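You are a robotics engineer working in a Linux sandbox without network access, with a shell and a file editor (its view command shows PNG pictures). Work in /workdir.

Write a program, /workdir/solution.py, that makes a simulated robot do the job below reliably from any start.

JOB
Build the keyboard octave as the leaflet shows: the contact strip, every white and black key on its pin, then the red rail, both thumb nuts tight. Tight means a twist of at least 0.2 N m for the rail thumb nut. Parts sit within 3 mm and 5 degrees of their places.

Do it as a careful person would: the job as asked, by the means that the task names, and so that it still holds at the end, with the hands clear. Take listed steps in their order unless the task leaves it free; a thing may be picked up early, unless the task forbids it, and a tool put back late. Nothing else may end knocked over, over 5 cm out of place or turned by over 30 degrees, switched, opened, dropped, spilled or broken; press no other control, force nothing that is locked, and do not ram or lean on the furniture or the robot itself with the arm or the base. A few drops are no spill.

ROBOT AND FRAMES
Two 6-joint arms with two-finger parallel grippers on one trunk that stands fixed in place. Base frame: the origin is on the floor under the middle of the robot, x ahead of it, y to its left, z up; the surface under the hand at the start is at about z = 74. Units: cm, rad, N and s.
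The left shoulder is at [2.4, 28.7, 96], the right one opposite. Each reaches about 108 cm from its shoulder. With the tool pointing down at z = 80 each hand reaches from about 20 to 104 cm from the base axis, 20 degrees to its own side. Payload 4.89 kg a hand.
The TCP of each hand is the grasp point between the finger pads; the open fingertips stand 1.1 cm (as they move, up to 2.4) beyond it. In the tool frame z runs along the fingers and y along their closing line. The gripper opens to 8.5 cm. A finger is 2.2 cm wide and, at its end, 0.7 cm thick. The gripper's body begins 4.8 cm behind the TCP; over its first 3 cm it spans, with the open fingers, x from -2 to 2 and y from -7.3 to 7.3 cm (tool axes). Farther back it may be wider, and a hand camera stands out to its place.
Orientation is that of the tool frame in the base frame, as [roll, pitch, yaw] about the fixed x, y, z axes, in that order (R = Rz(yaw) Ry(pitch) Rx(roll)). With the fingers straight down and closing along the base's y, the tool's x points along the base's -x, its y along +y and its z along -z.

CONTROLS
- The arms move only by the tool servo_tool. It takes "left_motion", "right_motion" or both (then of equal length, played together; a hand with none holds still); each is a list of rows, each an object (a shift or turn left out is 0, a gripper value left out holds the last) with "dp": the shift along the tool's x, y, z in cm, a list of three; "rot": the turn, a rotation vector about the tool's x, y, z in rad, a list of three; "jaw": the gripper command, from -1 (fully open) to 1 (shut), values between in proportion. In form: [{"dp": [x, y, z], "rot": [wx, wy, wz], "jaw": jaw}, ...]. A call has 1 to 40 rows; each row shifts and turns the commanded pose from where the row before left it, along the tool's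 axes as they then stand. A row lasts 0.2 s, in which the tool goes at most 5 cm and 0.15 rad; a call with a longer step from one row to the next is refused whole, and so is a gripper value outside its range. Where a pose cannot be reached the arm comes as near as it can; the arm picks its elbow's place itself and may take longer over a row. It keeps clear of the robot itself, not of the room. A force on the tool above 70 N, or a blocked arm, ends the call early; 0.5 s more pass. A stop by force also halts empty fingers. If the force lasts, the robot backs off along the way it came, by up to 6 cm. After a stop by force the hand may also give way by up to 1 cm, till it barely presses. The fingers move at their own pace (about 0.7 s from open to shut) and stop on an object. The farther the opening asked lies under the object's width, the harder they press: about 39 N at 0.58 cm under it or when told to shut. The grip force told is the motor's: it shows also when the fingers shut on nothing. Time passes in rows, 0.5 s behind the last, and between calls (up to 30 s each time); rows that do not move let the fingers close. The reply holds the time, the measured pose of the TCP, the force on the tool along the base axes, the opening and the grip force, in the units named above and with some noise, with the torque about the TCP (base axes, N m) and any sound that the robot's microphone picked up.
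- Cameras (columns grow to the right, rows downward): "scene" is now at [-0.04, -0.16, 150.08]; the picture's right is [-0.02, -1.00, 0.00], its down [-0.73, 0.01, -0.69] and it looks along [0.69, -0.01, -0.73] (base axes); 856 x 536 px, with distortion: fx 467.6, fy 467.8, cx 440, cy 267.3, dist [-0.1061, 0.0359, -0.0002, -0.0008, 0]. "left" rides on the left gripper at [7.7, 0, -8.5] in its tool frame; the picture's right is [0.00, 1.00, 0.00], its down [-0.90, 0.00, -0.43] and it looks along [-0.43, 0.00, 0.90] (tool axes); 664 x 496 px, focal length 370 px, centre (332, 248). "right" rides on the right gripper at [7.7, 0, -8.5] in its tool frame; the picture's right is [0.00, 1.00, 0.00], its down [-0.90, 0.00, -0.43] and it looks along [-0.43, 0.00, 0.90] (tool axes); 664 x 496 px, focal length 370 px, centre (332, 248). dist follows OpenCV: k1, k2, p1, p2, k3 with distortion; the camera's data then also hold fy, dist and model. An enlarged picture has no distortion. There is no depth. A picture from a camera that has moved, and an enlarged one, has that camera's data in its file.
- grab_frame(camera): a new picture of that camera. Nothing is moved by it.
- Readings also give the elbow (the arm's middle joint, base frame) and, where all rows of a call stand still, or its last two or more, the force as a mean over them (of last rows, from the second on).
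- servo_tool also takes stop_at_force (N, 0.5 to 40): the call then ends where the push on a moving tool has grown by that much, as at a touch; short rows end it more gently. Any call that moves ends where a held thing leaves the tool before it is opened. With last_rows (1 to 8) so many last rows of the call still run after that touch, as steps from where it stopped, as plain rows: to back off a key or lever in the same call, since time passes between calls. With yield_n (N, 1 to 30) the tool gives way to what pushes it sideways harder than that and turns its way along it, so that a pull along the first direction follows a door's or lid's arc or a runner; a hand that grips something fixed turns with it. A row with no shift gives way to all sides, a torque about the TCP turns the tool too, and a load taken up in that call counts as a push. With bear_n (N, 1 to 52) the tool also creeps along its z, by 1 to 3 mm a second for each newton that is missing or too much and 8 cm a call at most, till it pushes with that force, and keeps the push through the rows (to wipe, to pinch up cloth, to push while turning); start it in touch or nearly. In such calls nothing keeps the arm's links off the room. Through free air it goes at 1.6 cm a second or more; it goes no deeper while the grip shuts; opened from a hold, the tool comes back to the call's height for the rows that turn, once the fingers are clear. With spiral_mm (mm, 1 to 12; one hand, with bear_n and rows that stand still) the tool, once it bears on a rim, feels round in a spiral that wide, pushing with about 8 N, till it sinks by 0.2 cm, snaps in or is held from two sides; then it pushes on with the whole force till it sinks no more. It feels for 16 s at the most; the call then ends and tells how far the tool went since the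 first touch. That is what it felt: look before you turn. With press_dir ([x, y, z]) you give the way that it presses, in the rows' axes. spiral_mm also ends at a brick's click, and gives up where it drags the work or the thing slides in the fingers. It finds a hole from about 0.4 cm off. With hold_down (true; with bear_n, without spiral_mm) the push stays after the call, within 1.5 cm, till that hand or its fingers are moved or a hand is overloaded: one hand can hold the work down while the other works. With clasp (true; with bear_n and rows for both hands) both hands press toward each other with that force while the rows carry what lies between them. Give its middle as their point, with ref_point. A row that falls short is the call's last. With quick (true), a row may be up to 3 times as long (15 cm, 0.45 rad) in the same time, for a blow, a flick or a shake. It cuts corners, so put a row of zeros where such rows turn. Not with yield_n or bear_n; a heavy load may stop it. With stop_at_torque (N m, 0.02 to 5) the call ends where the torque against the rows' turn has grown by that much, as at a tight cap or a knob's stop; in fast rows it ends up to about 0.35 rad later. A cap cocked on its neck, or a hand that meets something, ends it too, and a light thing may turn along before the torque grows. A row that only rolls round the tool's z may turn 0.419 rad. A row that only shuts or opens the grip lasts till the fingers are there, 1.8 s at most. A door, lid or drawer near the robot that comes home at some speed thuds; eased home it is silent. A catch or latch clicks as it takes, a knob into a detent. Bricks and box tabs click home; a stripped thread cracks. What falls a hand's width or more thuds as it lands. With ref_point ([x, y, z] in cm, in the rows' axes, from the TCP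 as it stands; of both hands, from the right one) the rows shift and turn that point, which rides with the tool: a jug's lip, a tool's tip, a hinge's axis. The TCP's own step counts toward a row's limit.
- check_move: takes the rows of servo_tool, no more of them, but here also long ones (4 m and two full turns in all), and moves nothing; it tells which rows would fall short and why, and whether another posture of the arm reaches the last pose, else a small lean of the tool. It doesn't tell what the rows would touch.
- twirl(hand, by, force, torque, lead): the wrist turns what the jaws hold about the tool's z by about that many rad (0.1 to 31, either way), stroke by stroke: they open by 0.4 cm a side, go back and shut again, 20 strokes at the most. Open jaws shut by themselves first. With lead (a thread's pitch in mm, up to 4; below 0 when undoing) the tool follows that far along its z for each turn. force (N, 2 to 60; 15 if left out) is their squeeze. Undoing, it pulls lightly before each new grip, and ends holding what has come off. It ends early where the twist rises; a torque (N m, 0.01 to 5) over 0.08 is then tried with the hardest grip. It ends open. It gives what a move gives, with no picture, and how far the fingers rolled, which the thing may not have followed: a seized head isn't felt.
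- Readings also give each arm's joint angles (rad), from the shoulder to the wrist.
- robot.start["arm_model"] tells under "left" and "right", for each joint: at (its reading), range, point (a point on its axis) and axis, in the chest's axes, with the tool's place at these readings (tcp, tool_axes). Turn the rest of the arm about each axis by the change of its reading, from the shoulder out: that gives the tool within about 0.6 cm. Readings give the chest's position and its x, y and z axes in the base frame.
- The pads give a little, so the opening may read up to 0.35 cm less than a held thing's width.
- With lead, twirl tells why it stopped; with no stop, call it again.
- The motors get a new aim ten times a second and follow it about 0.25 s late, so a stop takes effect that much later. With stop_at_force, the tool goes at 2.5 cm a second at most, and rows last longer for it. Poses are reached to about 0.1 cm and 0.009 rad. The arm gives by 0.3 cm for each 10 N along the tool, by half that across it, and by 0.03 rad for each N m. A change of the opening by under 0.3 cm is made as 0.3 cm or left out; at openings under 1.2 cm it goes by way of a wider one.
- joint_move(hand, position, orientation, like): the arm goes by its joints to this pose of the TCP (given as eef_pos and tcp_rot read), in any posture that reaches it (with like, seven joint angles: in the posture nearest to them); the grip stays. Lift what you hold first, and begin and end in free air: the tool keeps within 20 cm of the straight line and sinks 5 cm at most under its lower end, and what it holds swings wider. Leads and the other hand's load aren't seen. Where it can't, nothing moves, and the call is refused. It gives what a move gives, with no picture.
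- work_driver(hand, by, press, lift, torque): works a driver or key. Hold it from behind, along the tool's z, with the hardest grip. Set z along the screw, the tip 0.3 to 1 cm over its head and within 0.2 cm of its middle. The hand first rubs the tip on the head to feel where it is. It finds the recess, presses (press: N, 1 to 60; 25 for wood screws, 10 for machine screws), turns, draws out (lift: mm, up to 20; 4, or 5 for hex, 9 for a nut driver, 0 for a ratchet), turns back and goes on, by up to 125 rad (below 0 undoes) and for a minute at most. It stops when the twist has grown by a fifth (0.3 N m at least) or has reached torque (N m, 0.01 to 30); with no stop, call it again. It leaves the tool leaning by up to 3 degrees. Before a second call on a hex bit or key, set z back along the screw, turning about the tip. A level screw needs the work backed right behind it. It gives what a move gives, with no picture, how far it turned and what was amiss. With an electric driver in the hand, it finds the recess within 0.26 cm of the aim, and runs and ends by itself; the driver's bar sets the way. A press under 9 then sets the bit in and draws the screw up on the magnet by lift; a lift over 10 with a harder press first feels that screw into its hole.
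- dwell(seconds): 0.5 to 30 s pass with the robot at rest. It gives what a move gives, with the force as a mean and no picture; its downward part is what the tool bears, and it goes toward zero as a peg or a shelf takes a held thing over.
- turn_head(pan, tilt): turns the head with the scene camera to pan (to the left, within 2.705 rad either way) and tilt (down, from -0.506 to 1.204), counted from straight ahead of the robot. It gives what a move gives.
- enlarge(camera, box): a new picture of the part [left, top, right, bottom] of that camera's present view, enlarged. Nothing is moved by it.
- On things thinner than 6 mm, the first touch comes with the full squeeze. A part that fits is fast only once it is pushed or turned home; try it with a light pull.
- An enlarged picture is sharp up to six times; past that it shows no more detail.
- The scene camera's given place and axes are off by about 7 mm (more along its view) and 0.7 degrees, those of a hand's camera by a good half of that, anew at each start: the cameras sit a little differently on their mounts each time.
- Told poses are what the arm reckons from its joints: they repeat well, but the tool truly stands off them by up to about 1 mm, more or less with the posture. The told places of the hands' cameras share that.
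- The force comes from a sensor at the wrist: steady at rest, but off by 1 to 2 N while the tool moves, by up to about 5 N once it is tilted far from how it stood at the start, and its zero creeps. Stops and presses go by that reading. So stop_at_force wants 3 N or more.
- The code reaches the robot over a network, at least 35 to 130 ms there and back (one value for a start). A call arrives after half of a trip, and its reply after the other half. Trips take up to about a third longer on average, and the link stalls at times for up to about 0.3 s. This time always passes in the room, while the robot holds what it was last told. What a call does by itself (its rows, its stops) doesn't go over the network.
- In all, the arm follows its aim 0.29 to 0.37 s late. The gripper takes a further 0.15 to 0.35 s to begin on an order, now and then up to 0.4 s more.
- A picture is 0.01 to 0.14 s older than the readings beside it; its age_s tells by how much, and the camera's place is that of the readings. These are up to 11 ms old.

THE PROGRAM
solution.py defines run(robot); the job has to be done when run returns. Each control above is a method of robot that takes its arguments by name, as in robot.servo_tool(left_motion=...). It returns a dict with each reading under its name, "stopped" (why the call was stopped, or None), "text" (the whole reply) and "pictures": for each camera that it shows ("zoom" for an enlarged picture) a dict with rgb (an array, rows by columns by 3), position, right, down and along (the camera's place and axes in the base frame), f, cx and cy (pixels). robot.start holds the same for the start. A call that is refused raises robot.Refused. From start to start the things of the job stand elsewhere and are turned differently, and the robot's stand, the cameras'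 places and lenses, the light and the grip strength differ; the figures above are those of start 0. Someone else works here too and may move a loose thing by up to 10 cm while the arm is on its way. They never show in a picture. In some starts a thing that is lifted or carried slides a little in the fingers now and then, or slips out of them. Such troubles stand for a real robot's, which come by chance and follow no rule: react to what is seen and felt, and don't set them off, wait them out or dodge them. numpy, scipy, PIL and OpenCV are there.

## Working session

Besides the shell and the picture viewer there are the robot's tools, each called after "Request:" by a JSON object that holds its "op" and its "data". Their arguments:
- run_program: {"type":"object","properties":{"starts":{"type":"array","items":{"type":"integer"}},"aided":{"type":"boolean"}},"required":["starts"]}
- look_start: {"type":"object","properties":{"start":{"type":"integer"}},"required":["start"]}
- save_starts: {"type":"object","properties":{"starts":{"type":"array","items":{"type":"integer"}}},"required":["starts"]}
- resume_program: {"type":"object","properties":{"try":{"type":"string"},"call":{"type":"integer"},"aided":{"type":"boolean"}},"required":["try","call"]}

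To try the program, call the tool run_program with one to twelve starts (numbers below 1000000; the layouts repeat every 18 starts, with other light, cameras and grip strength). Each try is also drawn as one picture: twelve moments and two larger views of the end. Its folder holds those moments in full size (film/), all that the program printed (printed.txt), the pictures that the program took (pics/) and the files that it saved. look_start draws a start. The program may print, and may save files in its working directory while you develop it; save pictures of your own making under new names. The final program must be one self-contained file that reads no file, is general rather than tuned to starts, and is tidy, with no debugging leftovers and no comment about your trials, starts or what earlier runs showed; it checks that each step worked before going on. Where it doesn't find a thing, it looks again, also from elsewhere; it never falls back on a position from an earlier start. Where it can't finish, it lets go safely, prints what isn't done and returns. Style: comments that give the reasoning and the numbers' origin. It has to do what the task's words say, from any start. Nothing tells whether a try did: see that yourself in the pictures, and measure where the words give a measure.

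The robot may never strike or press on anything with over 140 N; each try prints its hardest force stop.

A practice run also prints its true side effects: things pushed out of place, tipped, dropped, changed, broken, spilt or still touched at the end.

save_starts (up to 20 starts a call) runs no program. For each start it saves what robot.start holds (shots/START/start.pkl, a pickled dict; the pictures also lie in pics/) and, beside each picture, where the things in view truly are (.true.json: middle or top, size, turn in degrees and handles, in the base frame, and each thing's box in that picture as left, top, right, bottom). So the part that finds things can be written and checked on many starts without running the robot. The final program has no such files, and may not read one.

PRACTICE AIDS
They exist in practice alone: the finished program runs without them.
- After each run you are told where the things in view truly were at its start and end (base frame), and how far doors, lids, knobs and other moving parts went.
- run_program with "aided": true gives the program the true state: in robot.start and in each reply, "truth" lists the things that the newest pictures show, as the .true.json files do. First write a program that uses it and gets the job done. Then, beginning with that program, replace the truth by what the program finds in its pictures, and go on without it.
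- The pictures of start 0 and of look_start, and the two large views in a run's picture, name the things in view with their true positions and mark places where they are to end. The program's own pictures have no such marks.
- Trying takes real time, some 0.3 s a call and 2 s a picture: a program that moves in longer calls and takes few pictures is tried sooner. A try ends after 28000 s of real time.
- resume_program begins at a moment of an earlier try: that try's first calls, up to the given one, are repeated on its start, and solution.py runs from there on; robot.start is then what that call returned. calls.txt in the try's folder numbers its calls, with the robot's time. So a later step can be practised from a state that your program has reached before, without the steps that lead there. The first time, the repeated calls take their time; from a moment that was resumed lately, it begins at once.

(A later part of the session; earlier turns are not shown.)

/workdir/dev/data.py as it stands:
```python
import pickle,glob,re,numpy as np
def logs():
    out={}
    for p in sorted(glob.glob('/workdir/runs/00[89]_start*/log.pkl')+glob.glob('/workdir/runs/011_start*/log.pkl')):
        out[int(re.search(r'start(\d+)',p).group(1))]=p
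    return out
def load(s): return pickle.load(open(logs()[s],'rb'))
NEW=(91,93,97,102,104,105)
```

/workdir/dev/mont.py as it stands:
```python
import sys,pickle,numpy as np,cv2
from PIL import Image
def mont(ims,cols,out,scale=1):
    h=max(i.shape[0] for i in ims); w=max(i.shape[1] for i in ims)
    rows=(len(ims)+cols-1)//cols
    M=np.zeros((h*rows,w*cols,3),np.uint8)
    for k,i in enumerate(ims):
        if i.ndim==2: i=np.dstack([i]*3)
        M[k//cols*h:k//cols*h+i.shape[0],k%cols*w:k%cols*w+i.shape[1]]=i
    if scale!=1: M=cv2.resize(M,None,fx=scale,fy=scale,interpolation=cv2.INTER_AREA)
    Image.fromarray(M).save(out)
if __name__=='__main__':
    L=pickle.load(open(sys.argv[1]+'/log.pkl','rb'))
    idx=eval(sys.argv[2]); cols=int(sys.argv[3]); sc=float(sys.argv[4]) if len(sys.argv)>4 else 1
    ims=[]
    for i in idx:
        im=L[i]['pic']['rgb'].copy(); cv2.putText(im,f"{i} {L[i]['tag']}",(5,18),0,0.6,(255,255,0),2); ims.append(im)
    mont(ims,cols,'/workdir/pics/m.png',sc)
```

```bash
cd /workdir; cat src/60_job.py
```

```text
# ----------------------------------------------------------------------------
# The job
# ----------------------------------------------------------------------------

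TIGHT = 0.3         # N m; half as much again as asked, and under the 0.4 at which the pads ride off a nut
PITCH = 0.1         # of the studs' thread
# Where to try next when a part lands on its pins: the camera is least sure along x.
NUDGES = ((0, 0), (0.15, 0), (-0.15, 0), (0, 0.08), (0, -0.08), (0.3, 0), (-0.3, 0))


class Job:
    def __init__(self, robot):
        self.robot = robot
        self.arms = [Arm(robot, "left"), Arm(robot, "right")]
        self.head = Body(None, np.eye(4))       # the head camera's mount
        self.bench = self.overview = None
        self.doubted = []                       # (family, pose) of parts to look at again
        self.grip = None                        # on the part that is being carried

    # ------------------------------------------------------------------ moving

    def park(self, arm):
        if norm(difference(arm.pose, arm.home)) > 1:
            self.go(arm, arm.home, None if arm.load else 0)

    def travel(self, arm, goal, opening=None):
        """Only one hand is over the bench, unless the other holds something out."""
        for other in self.arms:
            if other is not arm and not other.load:
                self.park(other)
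        self.go(arm, goal, opening)

    def go(self, arm, goal, opening):
        """Up, across and down: as low as passes clear, so that what slips out does not fall far."""
        obstacles = self.bench.obstacles() if self.bench else []
        obstacles += [body for other in self.arms if other is not arm
                      for body in other.bodies(other.pose, other.opening)]
        for back, top in itertools.product((0, 12), TABLE_Z + np.array([0, 9, 10.5, 12, 14, 17, 22, 28])):
            # Rising a little toward the robot keeps a stretched arm in reach.
            first, last = (rigid(max(top - pose[2, 3], 0) * np.array([-0.2, 0, 1])) @ pose for pose in (arm.pose, goal))
            way = [first, rigid((-back, 0, 0)) @ first, rigid((-back, 0, 0)) @ last, last]
            poses = [pose for a, b in zip(way, way[1:]) for pose in arm.path(a, b, 2, 0.15)]
            if all(clear(arm.bodies(pose, max(arm.opening, opening or 0)), obstacles, 1.1) for pose in poses):
                break
        else:
            raise Trouble(f"the {arm.name} arm finds no clear way")
        goals = [pose for pose in way if not np.allclose(pose, arm.pose)]
        arm.move(*goals, goal, opening=opening, step=3 if arm.load else 4.5)

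    # ----------------------------------------------------------------- looking

    def head_view(self, area):
        """An enlarged head picture of an area of the table, with both hands out of the way."""
        for arm in self.arms:
            self.park(arm)
        whole = View(self.robot.grab_frame(camera="scene")["pictures"]["scene"], self.head)
        pixels = whole.project(box(area[:2], area[2:], (TABLE_Z, TABLE_Z + 6))).clip(0, whole.size)
        reply = self.robot.enlarge(camera="scene", box=[int(n) for n in np.r_[pixels.min(0), pixels.max(0)]])
        self.overview = View(reply["pictures"]["zoom"], self.head, [hand_at(arm.pose, 0) for arm in self.arms])
        return self.overview

    def hand_view(self, arm, target, distance, yaw, asides=(0,), lean=0.0):
        """A hand picture of the target, from the first of these angles aside that has room."""
        obstacles = self.bench.obstacles()
        for aside in asides:
            for pose in arm.viewpoints(target, distance, yaw, aside, lean):
                if clear([hand_at(pose, 0)], obstacles, 1.5):
                    self.travel(arm, pose, 0)
                    return arm.look()
        return None

    def find_bench(self):
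        """Find the mat and the chassis, and true up all three cameras on the chassis."""
        within_reach, top = (45, 115, -62, 62), TABLE_Z + BOARD_THICKNESS
        for pan, tilt in ((0, 0.76), (0.35, 0.85), (-0.35, 0.85), (0, 0.6)):
            self.robot.turn_head(pan=pan, tilt=tilt)
            try:
                view = self.head_view(within_reach)
                x, y = find_mat(view, within_reach, top)
                chassis = find_chassis(view, (x - 17, x + 17, y - 39, y + 39), top + PLATE_THICKNESS)
                self.bench = Bench(chassis, Body(MAT, rigid((x, y, top), (0, 0, heading(chassis.pose)))))
                seen = chassis.pose
                for arm in self.arms:
                    angles = ((0, 0.35, 0), (0, -0.35, 0), (-1.1 * arm.side, 0, 0), (0.5 * arm.side, 0, 0.4))
                    views = [self.hand_view(arm, seen[:3, 3], 29, yaw, [aside], lean) for yaw, aside, lean in angles]
                    calibrate([view for view in views if view], chassis)
            except Trouble as trouble:
                print("Looking again:", trouble)
                continue
            # What the head saw moves with the chassis.
            correction, mat = chassis.pose @ inv(seen), self.bench.mat
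            self.head.pose = inv(view.told) @ correction @ view.pose
            mat.pose = correction @ mat.pose
            snap([view], mat, level_motions(mat.pose, 1, 1, 0.03), [chassis], blueness)
            return
        raise Trouble("the chassis was not found")

    def nearest_arm(self, point):
        return min(self.arms, key=lambda arm: norm(point - arm.shoulder))

    def inspect(self, family, spot):
        """Look at a spot from both sides, and put the part that lies there on the map."""
        bench, arm, views, seen = self.bench, self.nearest_arm(spot[:3, 3]), [], []
        radial = arm.radial(spot[:3, 3])
        yaw = radial if family is NUTS else radial + wrap(2 * (heading(spot) - radial)) / 2
        for side in (arm.side, -arm.side):
            x, y, z = target = spot[:3, 3]
            view = self.hand_view(arm, target, 21 + 0.7 * family.shapes[0].radius, yaw, side * np.array([0.42, 0.25, 0.1]))
            found = [pose for _, pose in (proposals(view, family, (x - 15, x + 15, y - 15, y + 15), z) if view else [])
                     if norm(pose[:3, 3] - target) < 6 and not bench.explains(view, pose[:3, 3], bench.loose)]
            if not found:
                return []
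            spot = min(found, key=lambda pose: norm(pose[:3, 3] - target))
            views.append(view), seen.append(spot)
        turn = heading(seen[0]) + wrap(2 * (heading(seen[1]) - heading(seen[0]))) / 4
        axis = rigid((seen[0][:3, 3] + seen[1][:3, 3]) / 2, (0, 0, turn))
        shapes = [shape for shape in family.shapes if any(seat.shape is shape for seat in bench.open_seats(family))]
        others = [thing for thing in bench.things() if thing.gap(Body(shapes[0], axis)) < 4]
        part = identify(views, family, shapes, axis, others)
        if part and all(norm(part.middle - thing.middle) > 1 for thing in bench.things()):
            bench.lay(part)
            bench.loose.append(part)
        return views

    def sweep(self):
        """Hand pictures from straight above that cover the whole bench."""
        x, y, z = self.bench.mat.pose[:3, 3]
        targets = [np.array([x + ahead, y + aside, z]) for aside in (36, 12, -12, -36) for ahead in (-14, 11)]
        views = [self.hand_view(self.nearest_arm(target), target, 38, 0) for target in targets]
        return [view for view in views if view]

    def survey(self, family):
        """Search until the family is complete: where a part was last, then with the head, then with the hands."""
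        bench, spots, close_views = self.bench, [], []
        while self.doubted:
            self.inspect(*self.doubted.pop())
        for look in (lambda: [self.head_view(bench.area())], list, self.sweep, list, list):
            if bench.missing(family) <= 0:
                break
            for view, kind in itertools.product(look(), STEPS):
                if bench.missing(kind) > 0:
                    spots += [(answer, kind, pose, view)
                              for answer, pose in proposals(view, kind, bench.area(), TABLE_Z + 2.3)]
            chosen = []
            for _, kind, pose, view in sorted(spots, key=lambda spot: -spot[0]):
                rivals = [other[:3, 3] for same, other in chosen if same is kind]
                if (len(rivals) < bench.missing(kind) and all(norm(pose[:3, 3] - other) > 2 for other in rivals)
                        and not bench.explains(view, pose[:3, 3], bench.assembly() + bench.loose)):
                    chosen.append((kind, pose))
            for kind, pose in sorted(chosen, key=lambda spot: spot[1][1, 3]):
                close_views += self.inspect(kind, pose)
                spots = [spot for spot in spots if spot[1] is not kind or norm(spot[2][:3, 3] - pose[:3, 3]) > 2]
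        if len(close_views) > 20:       # enough of them show the board's edge, which keys lie close to
            snap(close_views, bench.mat, level_motions(bench.mat.pose, 0.9, 0.9, 0.015), bench.loose, blueness)
            fit(close_views, {bench.mat: looseness(bench.mat.pose, 0.3, 0.01, 0.005, 1e-4)}, bench.loose, (2, 2))

    # ---------------------------------------------------------------- handling

    def doubt(self, part):
        if part in self.bench.loose:
            self.bench.loose.remove(part)
        self.doubted.append((part.family, rigid((*part.middle[:2], TABLE_Z + 2.3), (0, 0, heading(part.pose)))))

    def take(self, pick):
        """Make sure that the part is still where it was, and grip it."""
        arm, part, face = pick.arm, pick.part, rot_x(pick.grip.quarter * np.pi / 2)
        self.travel(arm, backed_off(pick.pose, APPROACH), pick.opening)
        others = self.bench.things(part) + [hand_at(other.pose, other.opening) for other in self.arms if other.load]
        view, expected = arm.look(), part.middle
        snap([view], part, level_motions(face, 1.5, 0.5, 0.04), others)
        fit([view], {part: looseness(face, 0.5, 0.01, 0.05, 0.003)}, others, (4, 3, 2, 2))
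        pose = pick.pose
        try:
            if evidence([view], part, others)[1] < 0.55 or norm(part.middle - expected) > 0.8:
                raise Trouble(f"a {part.family.name} is not where it was")
            arm.feel(backed_off(pose, 2.5), pose, force=5, step=0.4)
            if norm(arm.pose[:3, 3] - pose[:3, 3]) > 0.3:
                raise Trouble(f"something is in the way of a {part.family.name}")
            arm.set_jaws(0)
            if not -0.4 < arm.opening - pick.grip.width < 0.25:     # the pads give by up to 0.35
                raise Trouble(f"the fingers missed a {part.family.name}")
        except Trouble:
            if part in self.bench.loose:
                self.doubt(part)
            raise
        if part in self.bench.loose:
            self.bench.loose.remove(part)
        arm.load, arm.held, self.grip = part, inv(pick.grip.pose), pick.grip

    def pick_up(self, pick):
        self.take(pick)
        pick.arm.move(raised(pick.arm.pose, 3), step=1, rest=0)

    def let_go(self, arm, play):
        arm.load = None
        arm.set_jaws(self.grip.width + 2 * play)

    def put_down(self, arm):
        """Lay the held part on a free spot of the mat."""
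        part = arm.load
        spot = put_down_plan(self.bench, self.overview, self.arms, arm, part, self.grip)
        if spot is None:
            raise Trouble(f"there is no room to lay a {part.family.name} down")
        self.travel(arm, raised(spot, 3) @ inv(arm.held))
        self.measure_load(arm)
        arm.feel(raised(spot, 1.5) @ inv(arm.held), raised(spot, -0.2) @ inv(arm.held), force=4, step=0.2)
        self.let_go(arm, 0.5)
        self.doubt(part)
        arm.move(backed_off(arm.pose, APPROACH), step=1.5, rest=0)

    def turn_over(self, first, second, pose):
        """Pass a key from one hand to the other, which holds it a quarter turn nearer upright."""
        giver = first.arm
        self.pick_up(first)
        self.travel(giver, pose @ inv(giver.held))
        self.measure_load(giver)
        self.take(second)
        giver.load = None
        giver.set_jaws(first.grip.width + 1.2)
        giver.move(backed_off(giver.pose, APPROACH + 2), step=1.5, rest=0)
        self.put_down(second.arm)

    def prepare(self, parts):
        """None of these parts can go straight in: turn one upright, or lay it somewhere handier."""
        view = self.head_view(self.bench.area())
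        for part in parts:
            plan = part.quarter and handover_plan(self.bench, view, self.arms, part)
            if plan:
                return self.turn_over(*plan)
            obstacles = self.bench.obstacles(part)
            for pick in itertools.islice((pick for pick in picks(self.arms, part, 0.6) if pick.clear_of(obstacles)), 20):
                if put_down_plan(self.bench, view, self.arms, pick.arm, part, pick.grip) is not None:
                    self.pick_up(pick)
                    return self.put_down(pick.arm)
        for part in parts:
            self.doubt(part)
        raise Trouble("no part can be gripped as it lies")

    # -------------------------------------------------------------- assembling

    def measure_load(self, arm):
        """See how the part sits in the fingers. The pads fix it across, but it may slide or tip between them."""
        view, part, others = arm.look(), arm.load, self.bench.assembly()
        kept, slid = Body(part.shape, part.pose), Body(part.shape, part.pose)
        across, upright = abs(arm.held[1, :3]) > 0.7, abs(part.pose[2, :3]) > 0.7
        motions = box(np.linspace(-1.2, 1.2, 13), np.linspace(-0.9, 0.9, 13), np.linspace(-0.25, 0.25, 21))
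        snap([view], slid, np.c_[motions[:, :2] @ arm.held[[0, 2], :3], motions[:, 2:] * arm.held[1, :3]], others)
        fit([view], {slid: np.r_[np.where(across, 0.1, 0.5), np.where(across, 0.1, 0.01)]}, others)
        fit([view], {kept: np.r_[np.where(upright, 0.01, 0.2), np.where(across, 0.002, 0.01)]}, others)
        # One picture tells height less well than the grip did, so it has to show a slide plainly.
        best = slid if evidence([view], slid, others)[0] > 1.15 * evidence([view], kept, others)[0] + 10 else kept
        if evidence([view], best, others)[1] < 0.5:
            raise Trouble(f"the {part.family.name} in the hand does not look right")
        part.pose = best.pose
        arm.held = inv(arm.pose) @ part.pose
        return view

    def insert(self, arm, seat, place):
        """Lower the held part onto its pins, until it is down or the fingers have no more room."""
        bench, chassis = self.bench, self.bench.chassis

        def tool(height, nudge=(0, 0)):
            return chassis.pose @ rigid((*nudge, height)) @ place @ inv(arm.held)

        def align():
            """One picture shows both the part and the chassis, so most of the camera's error cancels."""
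            view = self.measure_load(arm)
            fit([view], {chassis: looseness(chassis.pose, 0.2, 0.005, 0.005, 1e-4)}, [arm.load, *bench.assembly()[1:]])
            lowest = release_height(bench, seat, tool(0), self.grip.width)
            if lowest is None or not arm.reaches(tool(0), spare=0.3):
                raise Trouble(f"the {seat.name} has slid too far in the fingers")
            return lowest

        self.travel(arm, tool(seat.entry + 2))
        align()
        for nudge in NUDGES:
            arm.move(tool(seat.entry + 0.5, nudge), step=1)
            lowest = align()
            arm.feel(tool(seat.entry + 0.3, nudge), tool(lowest, nudge), force=5, step=0.13)
            # A part that lands on a pin may tip in the fingers instead of stopping the arm.
            self.measure_load(arm)
            underside = seat.shape.corners * (1, 1, 0)
            if carry(inv(chassis.pose @ place) @ arm.load.pose, underside)[:, 2].max() < seat.drop + 0.25:
                return tool(0)
            arm.move(raised(arm.pose, 1), step=1, rest=0)
        raise Trouble(f"the {seat.name} does not go onto its pins")

    def press_home(self, arm, seat, tool):
        """Touch the part's top with shut fingers: that pushes it down and tells whether it is down."""
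        arm.move(raised(tool, seat.family.depth + 2), step=1.5, rest=0)
        arm.set_jaws(0)
        touched = arm.feel(raised(tool, seat.family.depth - 0.6), force=5, step=0.2)
        height = hand_at(arm.pose, 0).gap(self.bench.in_seat(seat))
        arm.move(raised(arm.pose, 3), step=1.5, rest=0)
        return touched and -0.3 < height < (0.6 if seat.family is STRIPS else 0.2)

    def twist(self, arm, axis):
        """The torque on the hand about a vertical axis, in N m."""
        reply = arm.note(self.robot.dwell(seconds=0.5))
        lever = (arm.pose[:3, 3] - axis) / 100
        return reply[arm.name + "_ft_torque"][2] + np.cross(lever, reply[arm.name + "_force"])[2]

    def screw_down(self, seat):
        """Run the nut down in strokes with a light grip, then tighten it slowly with a firm one."""
        arm, grip, start, end, turn = stroke_plan(self.bench, self.arms, seat)
        nut, middle = self.bench.in_seat(seat), (start + end) / 2

        def tool(angle):
            """The hand at a heading about the stud; it sinks with the thread as it turns."""
            return raised(nut.pose, PITCH * (angle - end) / (2 * np.pi)) @ rot_z(angle) @ grip.pose

        def swing(goal, **options):
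            now = middle + wrap(heading(inv(nut.pose) @ arm.pose @ inv(grip.pose)) - middle)
            return arm.play([tool(a) for a in np.linspace(now, goal, int(abs(goal - now) / turn) + 2)[1:]], **options)

        def tighten():
            """The twist is what the wrist bears, less what it reads with the fingers open."""
            idle = self.twist(arm, nut.middle)
            arm.set_jaws(0)
            for angle in np.arange(start, max(start - 1.2, end), -0.08)[1:]:
                swing(angle)
                loaded = self.twist(arm, nut.middle)
                if loaded - idle > TIGHT:
                    break
            arm.set_jaws(NUT_OPENING)
            return loaded - self.twist(arm, nut.middle)

        self.travel(arm, raised(tool(start), 3.5), NUT_OPENING)
        arm.feel(tool(start), force=5, step=0.4)
        # The nut has 6.3 turns to go; fingers that roll round it lose a few more.
        for _ in range(int(11 * 2 * np.pi / (start - end))):
            arm.set_jaws(grip.width - 0.2)
            resisted = swing(end, stop_at_torque=0.12)
            arm.set_jaws(NUT_OPENING)
            swing(start)
            if resisted:
                twist = tighten()
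                if twist > TIGHT - 0.05 and self.press_home(arm, seat, arm.pose):
                    print(f"The {seat.name} is tight at {twist:.2f} N m.")
                    return self.bench.tight.append(seat)
                self.travel(arm, raised(tool(start), 3.5), NUT_OPENING)
                arm.feel(tool(start), force=5, step=0.4)
        raise Trouble(f"the {seat.name} does not get tight")

    def fit_one(self, family):
        """Bring one part of the family into its seat, or one step nearer to it."""
        bench = self.bench
        if bench.missing(family) > 0:
            self.survey(family)
        parts = sorted((part for part in bench.loose if part.family is family),
                       key=lambda part: norm(part.middle - bench.chassis.middle))
        if not parts:
            raise Trouble(f"no {family.name} is to be seen")
        plan = next(filter(None, (direct_plan(bench, self.arms, part) for part in parts)), None)
        if plan is None:
            return self.prepare(parts)
        pick, seat, place = plan
        arm = pick.arm
        self.pick_up(pick)
        tool = self.insert(arm, seat, place)
        self.let_go(arm, RELEASE)
        if family is NUTS:
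            arm.move(raised(arm.pose, 3), step=1.5, rest=0)
        elif not self.press_home(arm, seat, tool):
            self.doubt(pick.part)
            raise Trouble(f"the {seat.name} did not go down")
        bench.filled.append(seat)

    def recover(self):
        """Get both hands empty and clear of the work."""
        for arm in self.arms:
            arm.note(self.robot.dwell(seconds=0.5))
            if arm.load and arm.opening < self.grip.width - 0.5:
                self.doubt(arm.load)
                arm.load = None
            if not arm.load and 0.5 < arm.opening < FULL_OPEN - 1:
                arm.set_jaws(arm.opening + 0.6)
            if arm.pose[2, 3] < TABLE_Z + 13:
                arm.move(raised(arm.pose, 3), step=1, rest=0)
        for arm in self.arms:
            if arm.load:
                self.put_down(arm)

    def next_step(self):
        """What is to be done next in the leaflet's order, or None."""
        if self.bench is None:
            return self.find_bench
        for seat in SEATS:
            if seat not in self.bench.filled:
                return lambda: self.fit_one(seat.family)
            if seat.family is NUTS and seat not in self.bench.tight:
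                return lambda: self.screw_down(seat)
        return None

    def build(self):
        setbacks, shaken = 0, False
        for _ in range(4 * len(SEATS)):
            try:
                if shaken:
                    self.recover()
                shaken, step = False, self.next_step()
                if step is None:
                    return
                step()
            except Trouble as trouble:
                print("Trying again:", trouble)
                setbacks, shaken = setbacks + 1, True
                if setbacks > 6:
                    return


def run(robot):
    job = Job(robot)
    job.build()
    for arm in job.arms:
        job.park(arm)
    undone = [seat.name for seat in SEATS if not job.bench or seat not in job.bench.filled]
    print("Not done: " + ", ".join(undone) if undone else "The octave is built and both nuts are tight.")
```

```bash
cd /workdir; cat dev/tail.py dev/lib.py dev/rp.py dev/build.py
```

```text
# ============================ DEV TAIL ============================
import pickle as _pk, time as _time, os as _os
np.set_printoptions(precision=2,suppress=True,linewidth=150)
_LOG=open('trace.txt','w'); _ST={'n':0,'clock':0,'truth':{}}
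def _t(*a): print('[%d %.0f]'%(_ST['n'],_ST['clock']),*a,file=_LOG,flush=True)
class _Proxy:
    def __init__(s,r): s._r=r; s.start=r.start; s.Refused=r.Refused; s.calls=[]
    def __getattr__(s,name):
        f=getattr(s._r,name)
        def g(**k):
            _ST['n']+=1
            try: r=f(**k)
            except Exception as e: _t('REFUSED',name,e); raise
            _ST['clock']=r.get('clock',_ST['clock'])
            s.calls.append((_ST['n'],name,k,{a:b for a,b in r.items() if a not in('pictures','truth')}))
            if r.get('truth'): _ST['truth']=r['truth']
            if r.get('stopped'):
                h='left' if 'left_motion' in k else 'right'
                _t('   stopped',r['stopped'],r[h+'_eef_pos'],r[h+'_force'])
            if 'heard' in r.get('text','') or 'sound' in r.get('text',''): _t('   SOUND',[l for l in r['text'].splitlines() if 'heard' in l or 'sound' in l])
            return r
        return g
_vi=View.__init__
def _vinit(s,p,m,h=()): _vi(s,p,m,h); s.rgb=p['rgb']; s.n=_ST['n']; _ST['view']=s
View.__init__=_vinit
def _draw(v,bodies,name,others=(),scale=1.5):
    im=cv2.resize((255*(v.rgb/255.)**.75).astype(np.uint8),None,fx=scale,fy=scale,interpolation=cv2.INTER_CUBIC)
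    for l in outlines([v],bodies,others):
        off,w=l.offsets(2); ok=(w>0)&(abs(off)<1.2)
        for uv,col in ((l.pixels[ok],(0,255,0)),(l.pixels[~ok],(255,0,0))):
            for u in uv:
                if abs(u).max()<5000: cv2.circle(im,tuple((((u+.5)*scale-.5)*16).astype(int)),13,col,-1,cv2.LINE_AA,4)
    cv2.imwrite('o%03d_%s.jpg'%(v.n,name),im[...,::-1])
def _gd(pick):
    g=pick.grip.pose; t=carry(g,[0,0,tip_reach(pick.grip.width)])
    return '%s x%.1f z%.2f lean%.2f fl%d sl%.2f pl%.2f w%.2f'%(pick.arm.name[0],t[0],t[2],np.arcsin(g[0,2]),g[0,0]>0,pick.slant,pick.play,pick.grip.width)
def _pd(p): return '%s%s %s h%.0f r%.0f p%.0f'%(p.family.name,p.family.shapes.index(p.shape),p.middle,np.degrees(heading(p.pose)),np.degrees(p.roll),np.degrees(np.arcsin(p.pose[2,0])))
def _wrap(name,before=None,after=None):
    f=getattr(Job,name)
    def g(s,*a,**k):
        c=before(s,*a,**k) if before else None; r=None
        try:
            r=f(s,*a,**k); return r
        except Trouble as e:
            _t('  !',name,e); raise
        finally:
            if after:
                try: after(s,c,r,*a,**k)
                except Exception as e: _t('trace failed',name,repr(e))
    setattr(Job,name,g)
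def _near(p):
    T=_ST['truth'] or []
    if not len(T): return ''
    t=min(T,key=lambda t:norm(np.array(t['centre'])-p.middle)); return 'true %s %s yaw%s tilt%s'%(t['name'][:12],t['centre'],t['yaw'],t['tilt'])
def _a_bench(s,c,r):
    _t('bench',s.bench.chassis.pose[:3,3],'%.3f'%heading(s.bench.chassis.pose),s.bench.mat.pose[:3,3],[difference(np.eye(4),a.mount.pose)*[1,1,1,57,57,57] for a in s.arms]); _draw(s.overview,[s.bench.chassis,s.bench.mat],'bench',scale=1)
_wrap('find_bench',None,_a_bench)
def _a_insp(s,c,r,fam,spot):
    new=[p for p in s.bench.loose if p not in c]
    _t('inspect',fam.name,spot[:2,3],'->',[(_pd(p),_near(p)) for p in new])
    for p in new: _draw(r[1],[p],'insp')
_wrap('inspect',lambda s,*a:list(s.bench.loose),_a_insp)
_wrap('survey',lambda s,f:_t('survey',f.name),lambda s,c,r,f:_t(' missing',[s.bench.missing(k) for k in STEPS],'mat',s.bench.mat.pose[:3,3]))
_wrap('sweep',lambda s:_t('SWEEP'))
def _b_take(s,pick): _t('take',_pd(pick.part),_gd(pick)); return pick.part.pose
def _a_take(s,c,r,pick):
    _t('  took: refit',difference(c,pick.part.pose)*[1,1,1,57,57,57],'open %.2f'%pick.arm.opening,'off',difference(pick.pose,pick.arm.pose)*[1,1,1,57,57,57],_near(pick.part)); _draw(_ST['view'],[pick.part],'take')
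_wrap('take',_b_take,_a_take)
def _a_ml(s,c,r,arm):
    v=_ST['view']; _t('  load',difference(inv(s.grip.pose),arm.held)*[1,1,1,57,57,57],'ev',np.round(evidence([v],arm.load,s.bench.assembly()),2),'in chassis',carry(inv(s.bench.chassis.pose),arm.load.pose[:3,3]),'ch',s.bench.chassis.pose[:2,3],'open %.2f'%arm.opening); _draw(v,[arm.load,s.bench.chassis],'load',s.bench.assembly()[1:])
_wrap('measure_load',None,_a_ml)
_wrap('insert',lambda s,arm,seat,place:_t('insert',seat.name,place[:3,3]))
_wrap('press_home',None,lambda s,c,r,arm,seat,tool:_t('  pressed',r,'height %.2f'%hand_at(raised(arm.pose,-3),0).gap(s.bench.in_seat(seat))))
_wrap('put_down',lambda s,arm:_t('put_down',arm.name))
_wrap('turn_over',lambda s,a,b,p:_t('turn_over',_gd(a),'|',_gd(b),p[:3,3]))
_wrap('recover',lambda s:_t('recover'))
_wrap('screw_down',lambda s,seat:_t('screw',seat.name))
_wrap('twist',None,lambda s,c,r,arm,axis:_t('  twist %.3f'%r,'open %.2f'%arm.opening,arm.reply[arm.name+'_force']))
_wrap('go')
_ns=Job.next_step
def _next(s):
    if s.bench is not None:
        enc=lambda b:(b.pose,)+((STEPS.index(b.family),b.family.shapes.index(b.shape)) if isinstance(b,Part) else ())
        _pk.dump(dict(head=s.head.pose,mounts=[a.mount.pose for a in s.arms],chassis=s.bench.chassis.pose,mat=s.bench.mat.pose,loose=[enc(p) for p in s.bench.loose],
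            filled=[SEATS.index(x) for x in s.bench.filled],tight=[SEATS.index(x) for x in s.bench.tight],doubted=[(STEPS.index(f),p) for f,p in s.doubted],model=s.robot.start['arm_model']),open('state%03d.pkl'%_ST['n'],'wb'))
        _t('state saved; filled',len(s.bench.filled))
    return _ns(s)
Job.next_step=_next
RESUME=None
_ji=Job.__init__
def _jinit(s,robot):
    if RESUME:
        d=_pk.loads(RESUME[1]); _ST['n']=RESUME[0]; robot.start=dict(robot.start); robot.start['arm_model']=d['model']
    _ji(s,robot)
    if RESUME:
        s.head.pose=d['head']
        for a,m in zip(s.arms,d['mounts']): a.mount.pose=m
        s.bench=B=Bench(Body(CHASSIS,d['chassis']),Body(MAT,d['mat']))
        B.loose=[Part(STEPS[f].shapes[k],p,STEPS[f]) for p,f,k in d['loose']]; B.filled=[SEATS[i] for i in d['filled']]; B.tight=[SEATS[i] for i in d['tight']]
        s.doubted=[(STEPS[f],p) for f,p in d['doubted']]
Job.__init__=_jinit
_run=run
def run(robot):
    P=_Proxy(robot)
    try: _run(P)
    finally:
        _t('END'); _pk.dump(P.calls,open('calls.pkl','wb'))
import sys,glob,time
sys.path.insert(0,'/workdir/dev')
for f in sorted(glob.glob('/workdir/src/[1-9]*.py')): exec(compile(open(f).read(),f,'exec'))
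from data import *
from mont import mont
np.set_printoptions(precision=3,suppress=True,linewidth=150)
def mkview(e,mount=None):
    hands=[hand_at(e['pose'],e['opening'],False)] if e.get('pose') is not None else []
    v=View(e['pic'],mount or Body(None,np.eye(4)),hands); v.rgb=e['pic']['rgb']; return v
def draw(v,bodies,scale=1.0,others=(),crop=None,hand=False,text=None):
    rgb=getattr(v,'rgb',None)
    if rgb is None: rgb=np.clip(np.exp(v.image)-25,0,255)
    im=cv2.resize((255*(rgb/255.)**.75).astype(np.uint8),None,fx=scale,fy=scale,interpolation=cv2.INTER_CUBIC)
    def dots(uv,col):
        for u in uv:
            if abs(u).max()<5000: cv2.circle(im,tuple((((u+.5)*scale-.5)*16).astype(int)),13,col,-1,cv2.LINE_AA,4)
    for l in outlines([v],bodies,others):
        off,w=l.offsets(2); ok=(w>0)&(abs(off)<1.2)
        dots(l.pixels[ok],(0,255,0)); dots(l.pixels[~ok],(255,0,0))
    if hand:
        for h in v.hands: dots(v.project(carry(h.pose,h.shape.points)),(255,255,0))
    if crop is not None:
        c=((v.project(bodies[0].middle)+.5)*scale).astype(int); im=np.pad(im,((crop,crop),(crop,crop),(0,0)))
        c=np.clip(c,0,np.array(im.shape[1::-1])-2*crop); im=im[c[1]:c[1]+2*crop,c[0]:c[0]+2*crop].copy()
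    if text: cv2.putText(im,text,(4,16),0,.5,(255,255,0),1,cv2.LINE_AA)
    return im
def chassis_true(L):
    t=[t for t in L[0]['truth'] if 'strip' in t['name']][0]['centre']
    return np.array([t[0]-4,t[1]-25.5,75.65])
exec(open('/workdir/dev/rp.py').read())
# replay helpers: views of a run by call number
import json,os
class Run:
    def __init__(s,name):
        s.d=d=name if '/' in name else '/workdir/runs/'+name
        s.calls=pickle.load(open(d+'/calls.pkl','rb'))
        files=[f for f in sorted(glob.glob(d+'/pics/*.png'),key=lambda f:int(os.path.basename(f).split('_')[0])) if not os.path.basename(f).startswith('000')]
        shots=[c for c in s.calls if c[1] in('grab_frame','enlarge')]
        files=files[-len(shots):]
        s.file={c[0]:f for c,f in zip(shots,files)}; s.cam={c[0]:c[2]['camera'] for c in shots}
    def state(s,n=None):
        fs=sorted(glob.glob(s.d+'/state*.pkl'),key=lambda f:int(f.split('state')[-1][:-4])); fs=[f for f in fs if n is None or int(f.split('state')[-1][:-4])<=n] or fs[:1]
        return pickle.load(open(fs[-1],'rb'))
    def bench(s,n=None):
        d=s.state(n); B=Bench(Body(CHASSIS,d['chassis']),Body(MAT,d['mat']))
        B.loose=[Part(STEPS[f].shapes[k],p,STEPS[f]) for p,f,k in d['loose']]; B.filled=[SEATS[i] for i in d['filled']]
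        return B
    def reading(s,n): return [c[3] for c in s.calls if c[0]<=n and 'left_eef_pos' in c[3]][-1]
    def pose(s,n,h):
        r=s.reading(n); return rigid(r[h+'_eef_pos'],Rotation.from_euler('xyz',r[h+'_tcp_rot']).as_rotvec()),r[h+'_grip_width']
    def view(s,n,mount=None):
        f=s.file[n]; p=json.load(open(f[:-4]+'.json')); p['rgb']=cv2.imread(f)[...,::-1].copy(); h=s.cam[n]
        if mount is None:
            d=s.state(n); mount=Body(None,d['head'] if h=='scene' else d['mounts'][h=='right'])
        hands=[hand_at(*s.pose(n,a)) for a in('left','right')] if h=='scene' else [hand_at(s.pose(n,h)[0],s.pose(n,h)[1]+.05,False)]
        v=View(p,mount,hands); v.rgb=p['rgb']; return v
import sys,glob,re
s=''
for f in sorted(glob.glob('/workdir/src/[0-9]*.py')):
    t=open(f).read().strip('\n')
    s+=t+('\n\n' if '00_' in f else '\n\n\n')
s=s.rstrip('\n')+'\n'
if len(sys.argv)>1:
    s+=open('/workdir/dev/tail.py').read()
    for a in sys.argv[2:]:
        if a.endswith('.pkl'): s+='RESUME=(%d,%r)\n'%(int(re.search(r'state(\d+)',a).group(1)),open(a,'rb').read())
        else: s+=open(a).read()
open('/workdir/solution.py','w').write(s); compile(s,'solution.py','exec'); print(len(s.splitlines()),'lines')
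```

```bash
cd /workdir; python -c "
import json,glob
f=sorted(glob.glob('shots/0/pics/*.true.json')+glob.glob('shots/0/*.true.json'))
print(f)
for t in json.load(open(f[-1])) if isinstance(json.load(open(f[-1])),list) else json.load(open(f[-1]))['things']: print(t)
" | cut -c1-300; cat dev/data.py dev/mtools.py; cat runs/014_start1/trace.txt | tail -30
```

```text
['shots/0/pics/000_left.true.json', 'shots/0/pics/000_right.true.json', 'shots/0/pics/000_scene.true.json']
{'name': 'contact strip', 'centre': [85.0, 24.5, 76.6], 'size': [19.0, 2.0, 0.9], 'yaw': -90.0, 'tilt': 0, 'foot_top_z': [76.1, 77.0], 'box': [291, 222, 370, 229]}
{'name': 'red hinge rail', 'centre': [91.0, 24.5, 76.5], 'size': [22.0, 2.2, 0.9], 'yaw': -90.0, 'tilt': 0, 'foot_top_z': [76.1, 77.0], 'box': [289, 205, 378, 214]}
{'name': 'right notched white key', 'centre': [72.0, 32.5, 76.0], 'size': [2.2, 15.0, 1.8], 'yaw': -87.0, 'tilt': 0, 'foot_top_z': [75.1, 76.9], 'box': [274, 240, 294, 294]}
{'name': 'twice notched white key', 'centre': [72.0, -23.5, 76.0], 'size': [2.2, 15.0, 1.8], 'yaw': -92.0, 'tilt': 0, 'foot_top_z': [75.1, 76.9], 'box': [531, 238, 547, 291]}
{'name': 'left notched white key', 'centre': [61.3, 0.1, 75.9], 'size': [2.2, 15.0, 1.8], 'yaw': 72.0, 'tilt': 8, 'foot_top_z': [74.0, 77.8], 'box': [414, 270, 447, 336]}
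{'name': 'right notched white key', 'centre': [72.0, -29.0, 76.0], 'size': [2.2, 15.0, 1.8], 'yaw': -88.0, 'tilt': 0, 'foot_top_z': [75.1, 76.9], 'box': [549, 238, 575, 291]}
{'name': 'twice notched white key', 'centre': [72.0, 27.0, 76.0], 'size': [2.2, 15.0, 1.8], 'yaw': -92.0, 'tilt': 0, 'foot_top_z': [75.1, 76.9], 'box': [298, 240, 320, 294]}
{'name': 'twice notched white key', 'centre': [67.5, -12.2, 76.0], 'size': [2.2, 15.0, 1.8], 'yaw': 177.0, 'tilt': 0, 'foot_top_z': [75.1, 76.9], 'box': [454, 272, 524, 285]}
{'name': 'left notched white key', 'centre': [63.8, 9.7, 76.0], 'size': [2.2, 15.0, 1.8], 'yaw': -89.0, 'tilt': 0, 'foot_top_z': [75.1, 76.9], 'box': [379, 265, 393, 324]}
{'name': 'loose black key', 'centre': [96.1, -35.0, 76.5], 'size': [1.1, 10.1, 2.9], 'yaw': -86.0, 'tilt': 0, 'foot_top_z': [75.1, 78.0], 'box': [557, 182, 574, 213]}
{'name': 'loose black key', 'centre': [79.1, -44.3, 75.4], 'size': [1.1, 10.1, 2.9], 'yaw': 49.0, 'tilt': 0, 'foot_top_z': [74.0, 76.9], 'box': [605, 229, 629, 259]}
{'name': 'loose black key', 'centre': [59.8, -27.7, 75.4], 'size': [1.1, 10.1, 2.9], 'yaw': -174.0, 'tilt': 0, 'foot_top_z': [74.0, 76.9], 'box': [541, 300, 590, 316]}
{'name': 'loose black key', 'centre': [90.1, -20.1, 76.5], 'size': [1.1, 10.1, 2.9], 'yaw': 26.0, 'tilt': 0, 'foot_top_z': [75.1, 78.0], 'box': [493, 200, 530, 222]}
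{'name': 'loose black key', 'centre': [94.5, -42.5, 76.2], 'size': [1.1, 10.1, 2.9], 'yaw': 33.0, 'tilt': 9, 'foot_top_z': [74.0, 78.3], 'box': [579, 191, 609, 211]}
{'name': 'rail thumb nut', 'centre': [69.0, -35.5, 75.7], 'size': [2.6, 2.6, 1.3], 'yaw': -90.0, 'tilt': 0, 'foot_top_z': [75.1, 76.4], 'box': [586, 267, 599, 279]}
{'name': 'rail thumb nut', 'centre': [76.0, -35.5, 75.7], 'size': [2.6, 2.6, 1.3], 'yaw': -90.0, 'tilt': 0, 'foot_top_z': [75.1, 76.4], 'box': [580, 246, 592, 257]}
import pickle,glob,re,numpy as np
def logs():
    out={}
    for p in sorted(glob.glob('/workdir/runs/00[89]_start*/log.pkl')+glob.glob('/workdir/runs/011_start*/log.pkl')):
        out[int(re.search(r'start(\d+)',p).group(1))]=p
    return out
def load(s): return pickle.load(open(logs()[s],'rb'))
NEW=(91,93,97,102,104,105)
import numpy as np,pickle,cv2
from PIL import Image
from scipy.spatial.transform import Rotation as Rot
from scipy.optimize import least_squares
def rigid(p=(0,0,0),w=(0,0,0)):
    T=np.eye(4);T[:3,:3]=Rot.from_rotvec(w).as_matrix();T[:3,3]=p;return T
def ap(T,P): return np.asarray(P)@T[:3,:3].T+T[:3,3]
inv=np.linalg.inv
class View:
    def __init__(s,pic):
        s.rgb=pic['rgb']; T=np.eye(4)
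        T[:3,:3]=Rot.from_matrix(np.array([pic['right'],pic['down'],pic['along']]).T).as_matrix();T[:3,3]=pic['position']
        s.told=T;s.T=T;s.f=pic['f'];s.c=np.array([pic['cx'],pic['cy']])-0.5*HALF
        s.img=cv2.GaussianBlur(np.log(s.rgb.astype(np.float32)+25),(0,0),0.7)
    def proj(s,P,T=None):
        q=ap(inv(s.T if T is None else T),P);return q[...,:2]/q[...,2:]*s.f+s.c
HALF=1
class Shape:
    def __init__(s): s.lines=[];s.rings=[];s.rods=[];s.solids=[]
    def box(s,x0,x1,y0,y1,z0,z1,edges=True):
        s.solids.append(np.array([[1,0,0,x1],[-1,0,0,-x0],[0,1,0,y1],[0,-1,0,-y0],[0,0,1,z1],[0,0,-1,-z0]]+[[0,0,1,z1]]*4,float))
        if edges: s.prism([(x0,y0),(x1,y0),(x1,y1),(x0,y1)],z0,z1,edges)
    def prism(s,poly,z0,z1,edges=True):
        for a,b in zip(poly,poly[1:]+poly[:1]):
            s.lines+=[[(*a,z1),(*b,z1)]]
            if edges!='top': s.lines+=[[(*a,z0),(*b,z0)],[(*a,z0),(*a,z1)]]
    def cyl(s,x,y,z0,z1,r,top=True):
        s.rods.append((x,y,z0,z1,r))
        if top: s.rings.append((x,y,z1,r))
        a=np.arange(8)*np.pi/4
        s.solids.append(np.array([[np.cos(t),np.sin(t),0,r*.92+x*np.cos(t)+y*np.sin(t)] for t in a]+[[0,0,1,z1],[0,0,-1,-z0]]))
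    def samples(s,eye,counts=None):
        segs=[np.array(l,float) for l in s.lines]
        for x,y,z0,z1,r in s.rods:
            d=eye[:2]-[x,y];a=np.arctan2(d[1],d[0]);b=np.arccos(min(1,r/np.linalg.norm(d)))
            for t in (a+b,a-b): segs.append(np.array([[x+r*np.cos(t),y+r*np.sin(t),z] for z in (z0,z1)]))
        if counts is None: counts=[int(np.clip(np.linalg.norm(b-a)/0.3,3,30)) for a,b in segs]
        P=[];T=[]
        for (a,b),n in zip(segs,counts):
            t=(np.arange(n)+.8)/(n+.6);P.append(a+t[:,None]*(b-a));T.append(np.tile((b-a)/np.linalg.norm(b-a),(n,1)))
        for x,y,z,r in s.rings:
            t=np.arange(16)*np.pi/8;P.append(np.c_[x+r*np.cos(t),y+r*np.sin(t),0*t+z]);T.append(np.c_[-np.sin(t),np.cos(t),0*t])
        return np.vstack(P),np.vstack(T),counts
def hidden(P,eye,solids):
    S=np.array(solids);n=S[...,:3];d=S[...,3]-0.015
    num=d[None]-np.einsum('mfk,nk->nmf',n,P);den=np.einsum('mfk,nk->nmf',n,eye-P)
    den=np.where(abs(den)<1e-9,1e-9,den);t=num/den
    t0=np.where(den<0,t,0).max(2);t1=np.where(den>0,t,1).min(2)
    return (t1>t0).any(1)
def search(v,uv,nrm,reach):
    s=np.arange(-reach-1,reach+1.1,0.5);tg=np.c_[-nrm[:,1],nrm[:,0]]
    prof=0
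    for k in (-1.5,0,1.5):
        g=(uv[:,None]+s[None,:,None]*nrm[:,None]+k*tg[:,None]).astype(np.float32)
        prof=prof+cv2.remap(v.img,g[...,0],g[...,1],cv2.INTER_LINEAR,borderMode=cv2.BORDER_REPLICATE)/3
    g=np.linalg.norm(prof[:,2:]-prof[:,:-2],axis=2);s=s[1:-1]
    pk=(g[:,1:-1]>=g[:,:-2])&(g[:,1:-1]>g[:,2:])&(g[:,1:-1]>0.035)
    sc=pk*np.minimum(g[:,1:-1],0.25)*np.exp(-.5*(s[1:-1]/(reach*.6))**2)
    j=sc.argmax(1)+1;i=np.arange(len(j));a,b,c=g[i,j-1],g[i,j],g[i,j+1]
    return s[j]+0.25*(a-c)/np.minimum(a-2*b+c,-1e-6),sc.max(1)>0
def fit(items,x0,prior,reaches=(10,6,4,3,2,2),out=None,cols=3):
    """items: list of (view, fn(x)->(shape,Tobj,Tcam), mask)"""
    names=list(x0);x=np.array([x0[k] for k in names],float);xp=x.copy();sg=np.array([prior.get(k,1.) for k in names])
    for reach in reaches:
        data=[]
        for v,fn,mask in items:
            sh,To,Tc=fn(dict(zip(names,x)));eye=ap(inv(To),Tc[:3,3]);P,T,cn=sh.samples(eye)
            uv=v.proj(ap(To,P),Tc);t=v.proj(ap(To,P+.01*T),Tc)-uv;t/=np.linalg.norm(t,axis=1)[:,None];n=np.c_[t[:,1],-t[:,0]]
            ok=~hidden(P,eye,sh.solids)&(uv>4).all(1)&(uv<np.array(v.rgb.shape[1::-1])-5).all(1)
            if mask is not None: ok[ok]&=~mask[uv[ok,1].astype(int),uv[ok,0].astype(int)]
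            vis=ok.copy()
            off,f=search(v,uv,n,reach);ok&=f
            data.append((cn,ok,(uv+off[:,None]*n)[ok],n[ok],vis))
        def res(x):
            r=[];d=dict(zip(names,x))
            for (v,fn,_),(cn,ok,tg,n,_) in zip(items,data):
                sh,To,Tc=fn(d);P=sh.samples(ap(inv(To),Tc[:3,3]),cn)[0][ok]
                r.append(((v.proj(ap(To,P),Tc)-tg)*n).sum(1))
            return np.concatenate(r)
        for it in range(1):
            r=res(x);J=np.array([(res(x+np.eye(len(x))[k]*1e-4)-r)/1e-4 for k in range(len(x))]).T;dx=0*x
            for k in range(6):
                w=1/(1+((r+J@dx)/(reach*.25))**2)
                H=(J.T*w)@J+np.diag(1/sg**2);dx=-np.linalg.solve(H,(J.T*w)@r+(x-xp)/sg**2)
            x=x+dx
        print(reach,len(r),'med',np.median(abs(r+J@dx)).round(3))
    sd=np.sqrt(np.diag(inv(H)))
    print({k:(round(float(a),3),round(float(b),3)) for k,a,b in zip(names,x,sd)})
    ims=[]
    for (v,fn,_),(cn,ok,tg,n,vis) in zip(items,data):
        sh,To,Tc=fn(dict(zip(names,x)));P=sh.samples(ap(inv(To),Tc[:3,3]),cn)[0];uv=v.proj(ap(To,P),Tc)
        im=cv2.resize((255*(v.rgb/255.)**.7).astype(np.uint8),None,fx=1.5,fy=1.5,interpolation=cv2.INTER_CUBIC)
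        for u,o in zip(uv[vis],ok[vis]): cv2.circle(im,tuple((((u+.5)*1.5-.5)*16).astype(int)),16,(0,255,0) if o else (255,0,0),-1,cv2.LINE_AA,4)
        ims.append(im)
    from mont import mont
    mont(ims[:out] if out else ims,cols,'/workdir/pics/m.png')
    return dict(zip(names,x))
def finger_mask(v):
    m=np.zeros(v.rgb.shape[:2],np.uint8)
    for sg in (-1,1):
        poly=np.array([(205,298),(205,370),(150,496),(-400,900),(-400,420),(0,420),(50,415),(60,390),(100,385),(160,298)],float)
        poly[:,0]=332+sg*(poly[:,0]-332)
        poly=(poly-[332,248])/369.6*v.f+v.c
        cv2.fillPoly(m,[poly.astype(np.int32)],1)
    return m>0
[33 59] inspect black key [ 87.7  -25.51] -> [('black key0 [ 87.36 -25.2   76.48] h102 r0 p14', 'true loose black  [87.5, -25.1, 76.6] yaw11.0 tilt13')]
[37 67] inspect black key [ 94.2  -22.51] -> [('black key0 [ 94.06 -22.19  76.35] h-74 r0 p-0', 'true loose black  [94.0, -22.1, 76.5] yaw-164.0 tilt0')]
[41 75] inspect thumb nut [ 75.7  -21.01] -> [('thumb nut0 [ 75.98 -20.6   75.55] h-1 r0 p0', 'true rail thumb n [76.0, -20.5, 75.7] yaw-90.0 tilt0')]
[45 79] inspect thumb nut [ 68.7  -21.01] -> [('thumb nut0 [ 68.96 -20.62  75.55] h5 r0 p-0', 'true rail thumb n [69.0, -20.5, 75.7] yaw-90.0 tilt0')]
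[49 86] inspect white key [ 72.2  -14.01] -> [('white key0 [ 71.96 -14.09  75.8 ] h2 r0 p-0', 'true right notche [72.0, -14.0, 76.0] yaw-88.0 tilt0')]
[53 102] inspect white key [71.7  -9.01] -> [('white key1 [71.96 -8.62 75.8 ] h-2 r0 p0', 'true twice notche [72.0, -8.5, 76.0] yaw-92.0 tilt0')]
[57 114] inspect black key [91.95 -4.26] -> [('black key0 [91.56 -4.12 76.35] h-135 r0 p0', 'true loose black  [91.5, -4.0, 76.5] yaw135.0 tilt0')]
[61 122] inspect black key [74.2  -2.26] -> [('black key0 [75.4  -1.83 76.35] h22 r0 p0', 'true loose black  [75.4, -1.7, 76.5] yaw-68.0 tilt0')]
[66 134] inspect white key [56.7   4.74] -> [('white key1 [57.89  5.18 74.82] h-102 r90 p-3', 'true twice notche [57.8, 5.1, 75.0] yaw78.0 tilt90')]
[70 149] inspect white key [71.7  30.99] -> [('white key0 [72.02 31.03 75.8 ] h-3 r180 p-0', 'true left notched [72.0, 31.0, 76.0] yaw-93.0 tilt0')]
[74 160] inspect white key [71.95 36.49] -> [('white key2 [72.05 36.52 75.8 ] h2 r0 p0', 'true left notched [72.0, 36.5, 76.0] yaw-88.0 tilt0')]
[78 171] inspect contact strip [84.2  39.49] -> [('contact strip0 [85.04 39.56 76.2 ] h90 r0 p0', 'true contact stri [85.0, 39.5, 76.6] yaw-90.0 tilt0')]
[82 175] inspect rail [91.2  39.74] -> [('rail0 [91.05 39.53 76.4 ] h90 r0 p0', 'true red hinge ra [91.0, 39.5, 76.5] yaw-90.0 tilt0')]
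[86 181] inspect white key [71.7  42.24] -> [('white key1 [72.05 42.04 75.8 ] h-2 r0 p-0', 'true twice notche [72.0, 42.0, 76.0] yaw-92.0 tilt0')]
[90 196] inspect white key [71.95 47.99] -> [('white key0 [72.04 47.54 75.8 ] h3 r0 p0', 'true right notche [72.0, 47.5, 76.0] yaw-87.0 tilt0')]
[90 196]  missing [0, 0, 0, 0, 0] mat [79.03 13.94 74.93]
[90 196] take contact strip0 [85.04 39.56 76.2 ] h90 r0 p0 l x0.0 z-0.05 lean0.00 fl0 sl0.00 pl0.60 w2.00
[94 214]   took: refit [-0.02 -0.04  0.01 -0.   -0.2  -0.04] open 1.98 off [-0.01  0.04 -0.03 -0.03  0.2  -0.22] true contact stri [85.0, 39.5, 76.6] yaw-90.0 tilt0
[95 215] insert contact strip [1.69 0.   0.  ]
[97 219]   load [-0.05  0.   -0.01  0.08  0.07 -0.06] ev [984.52   0.94] in chassis [ 1.66 -0.04  3.57] ch [81.08 13.91] open 1.98
[99 220]   load [-0.    0.   -0.02  0.15  0.11  0.02] ev [1066.07    0.94] in chassis [ 1.74 -0.    2.03] ch [81.06 14.  ] open 1.98
[101 225]   load [ 0.    0.01 -0.02  0.18  0.12 -0.03] ev [1053.37    0.95] in chassis [1.67 0.03 0.23] ch [81.04 14.  ] open 1.98
[105 232]    stopped stopped in row 10 (left hand): the force on the tool changed by as much as was asked; the commanded pose now lies on the row's line, as far along as the tool got [82.71, 14.0, 79.01] [-0.8, -0.2, 0.7]
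[106 233]   pressed False height 0.61
[106 233] recover
[109 236] state saved; filled 0
[109 236] survey contact strip
[113 244] inspect contact strip [82.71 14.02] -> [('contact strip0 [82.78 13.98 76.23] h90 r0 p-0', 'true contact stri [82.7, 13.9, 76.2] yaw-90.0 tilt0')]
[113 244]  missing [0, 0, 0, 0, 0] mat [79.03 13.94 74.93]
[116 278] recover
```

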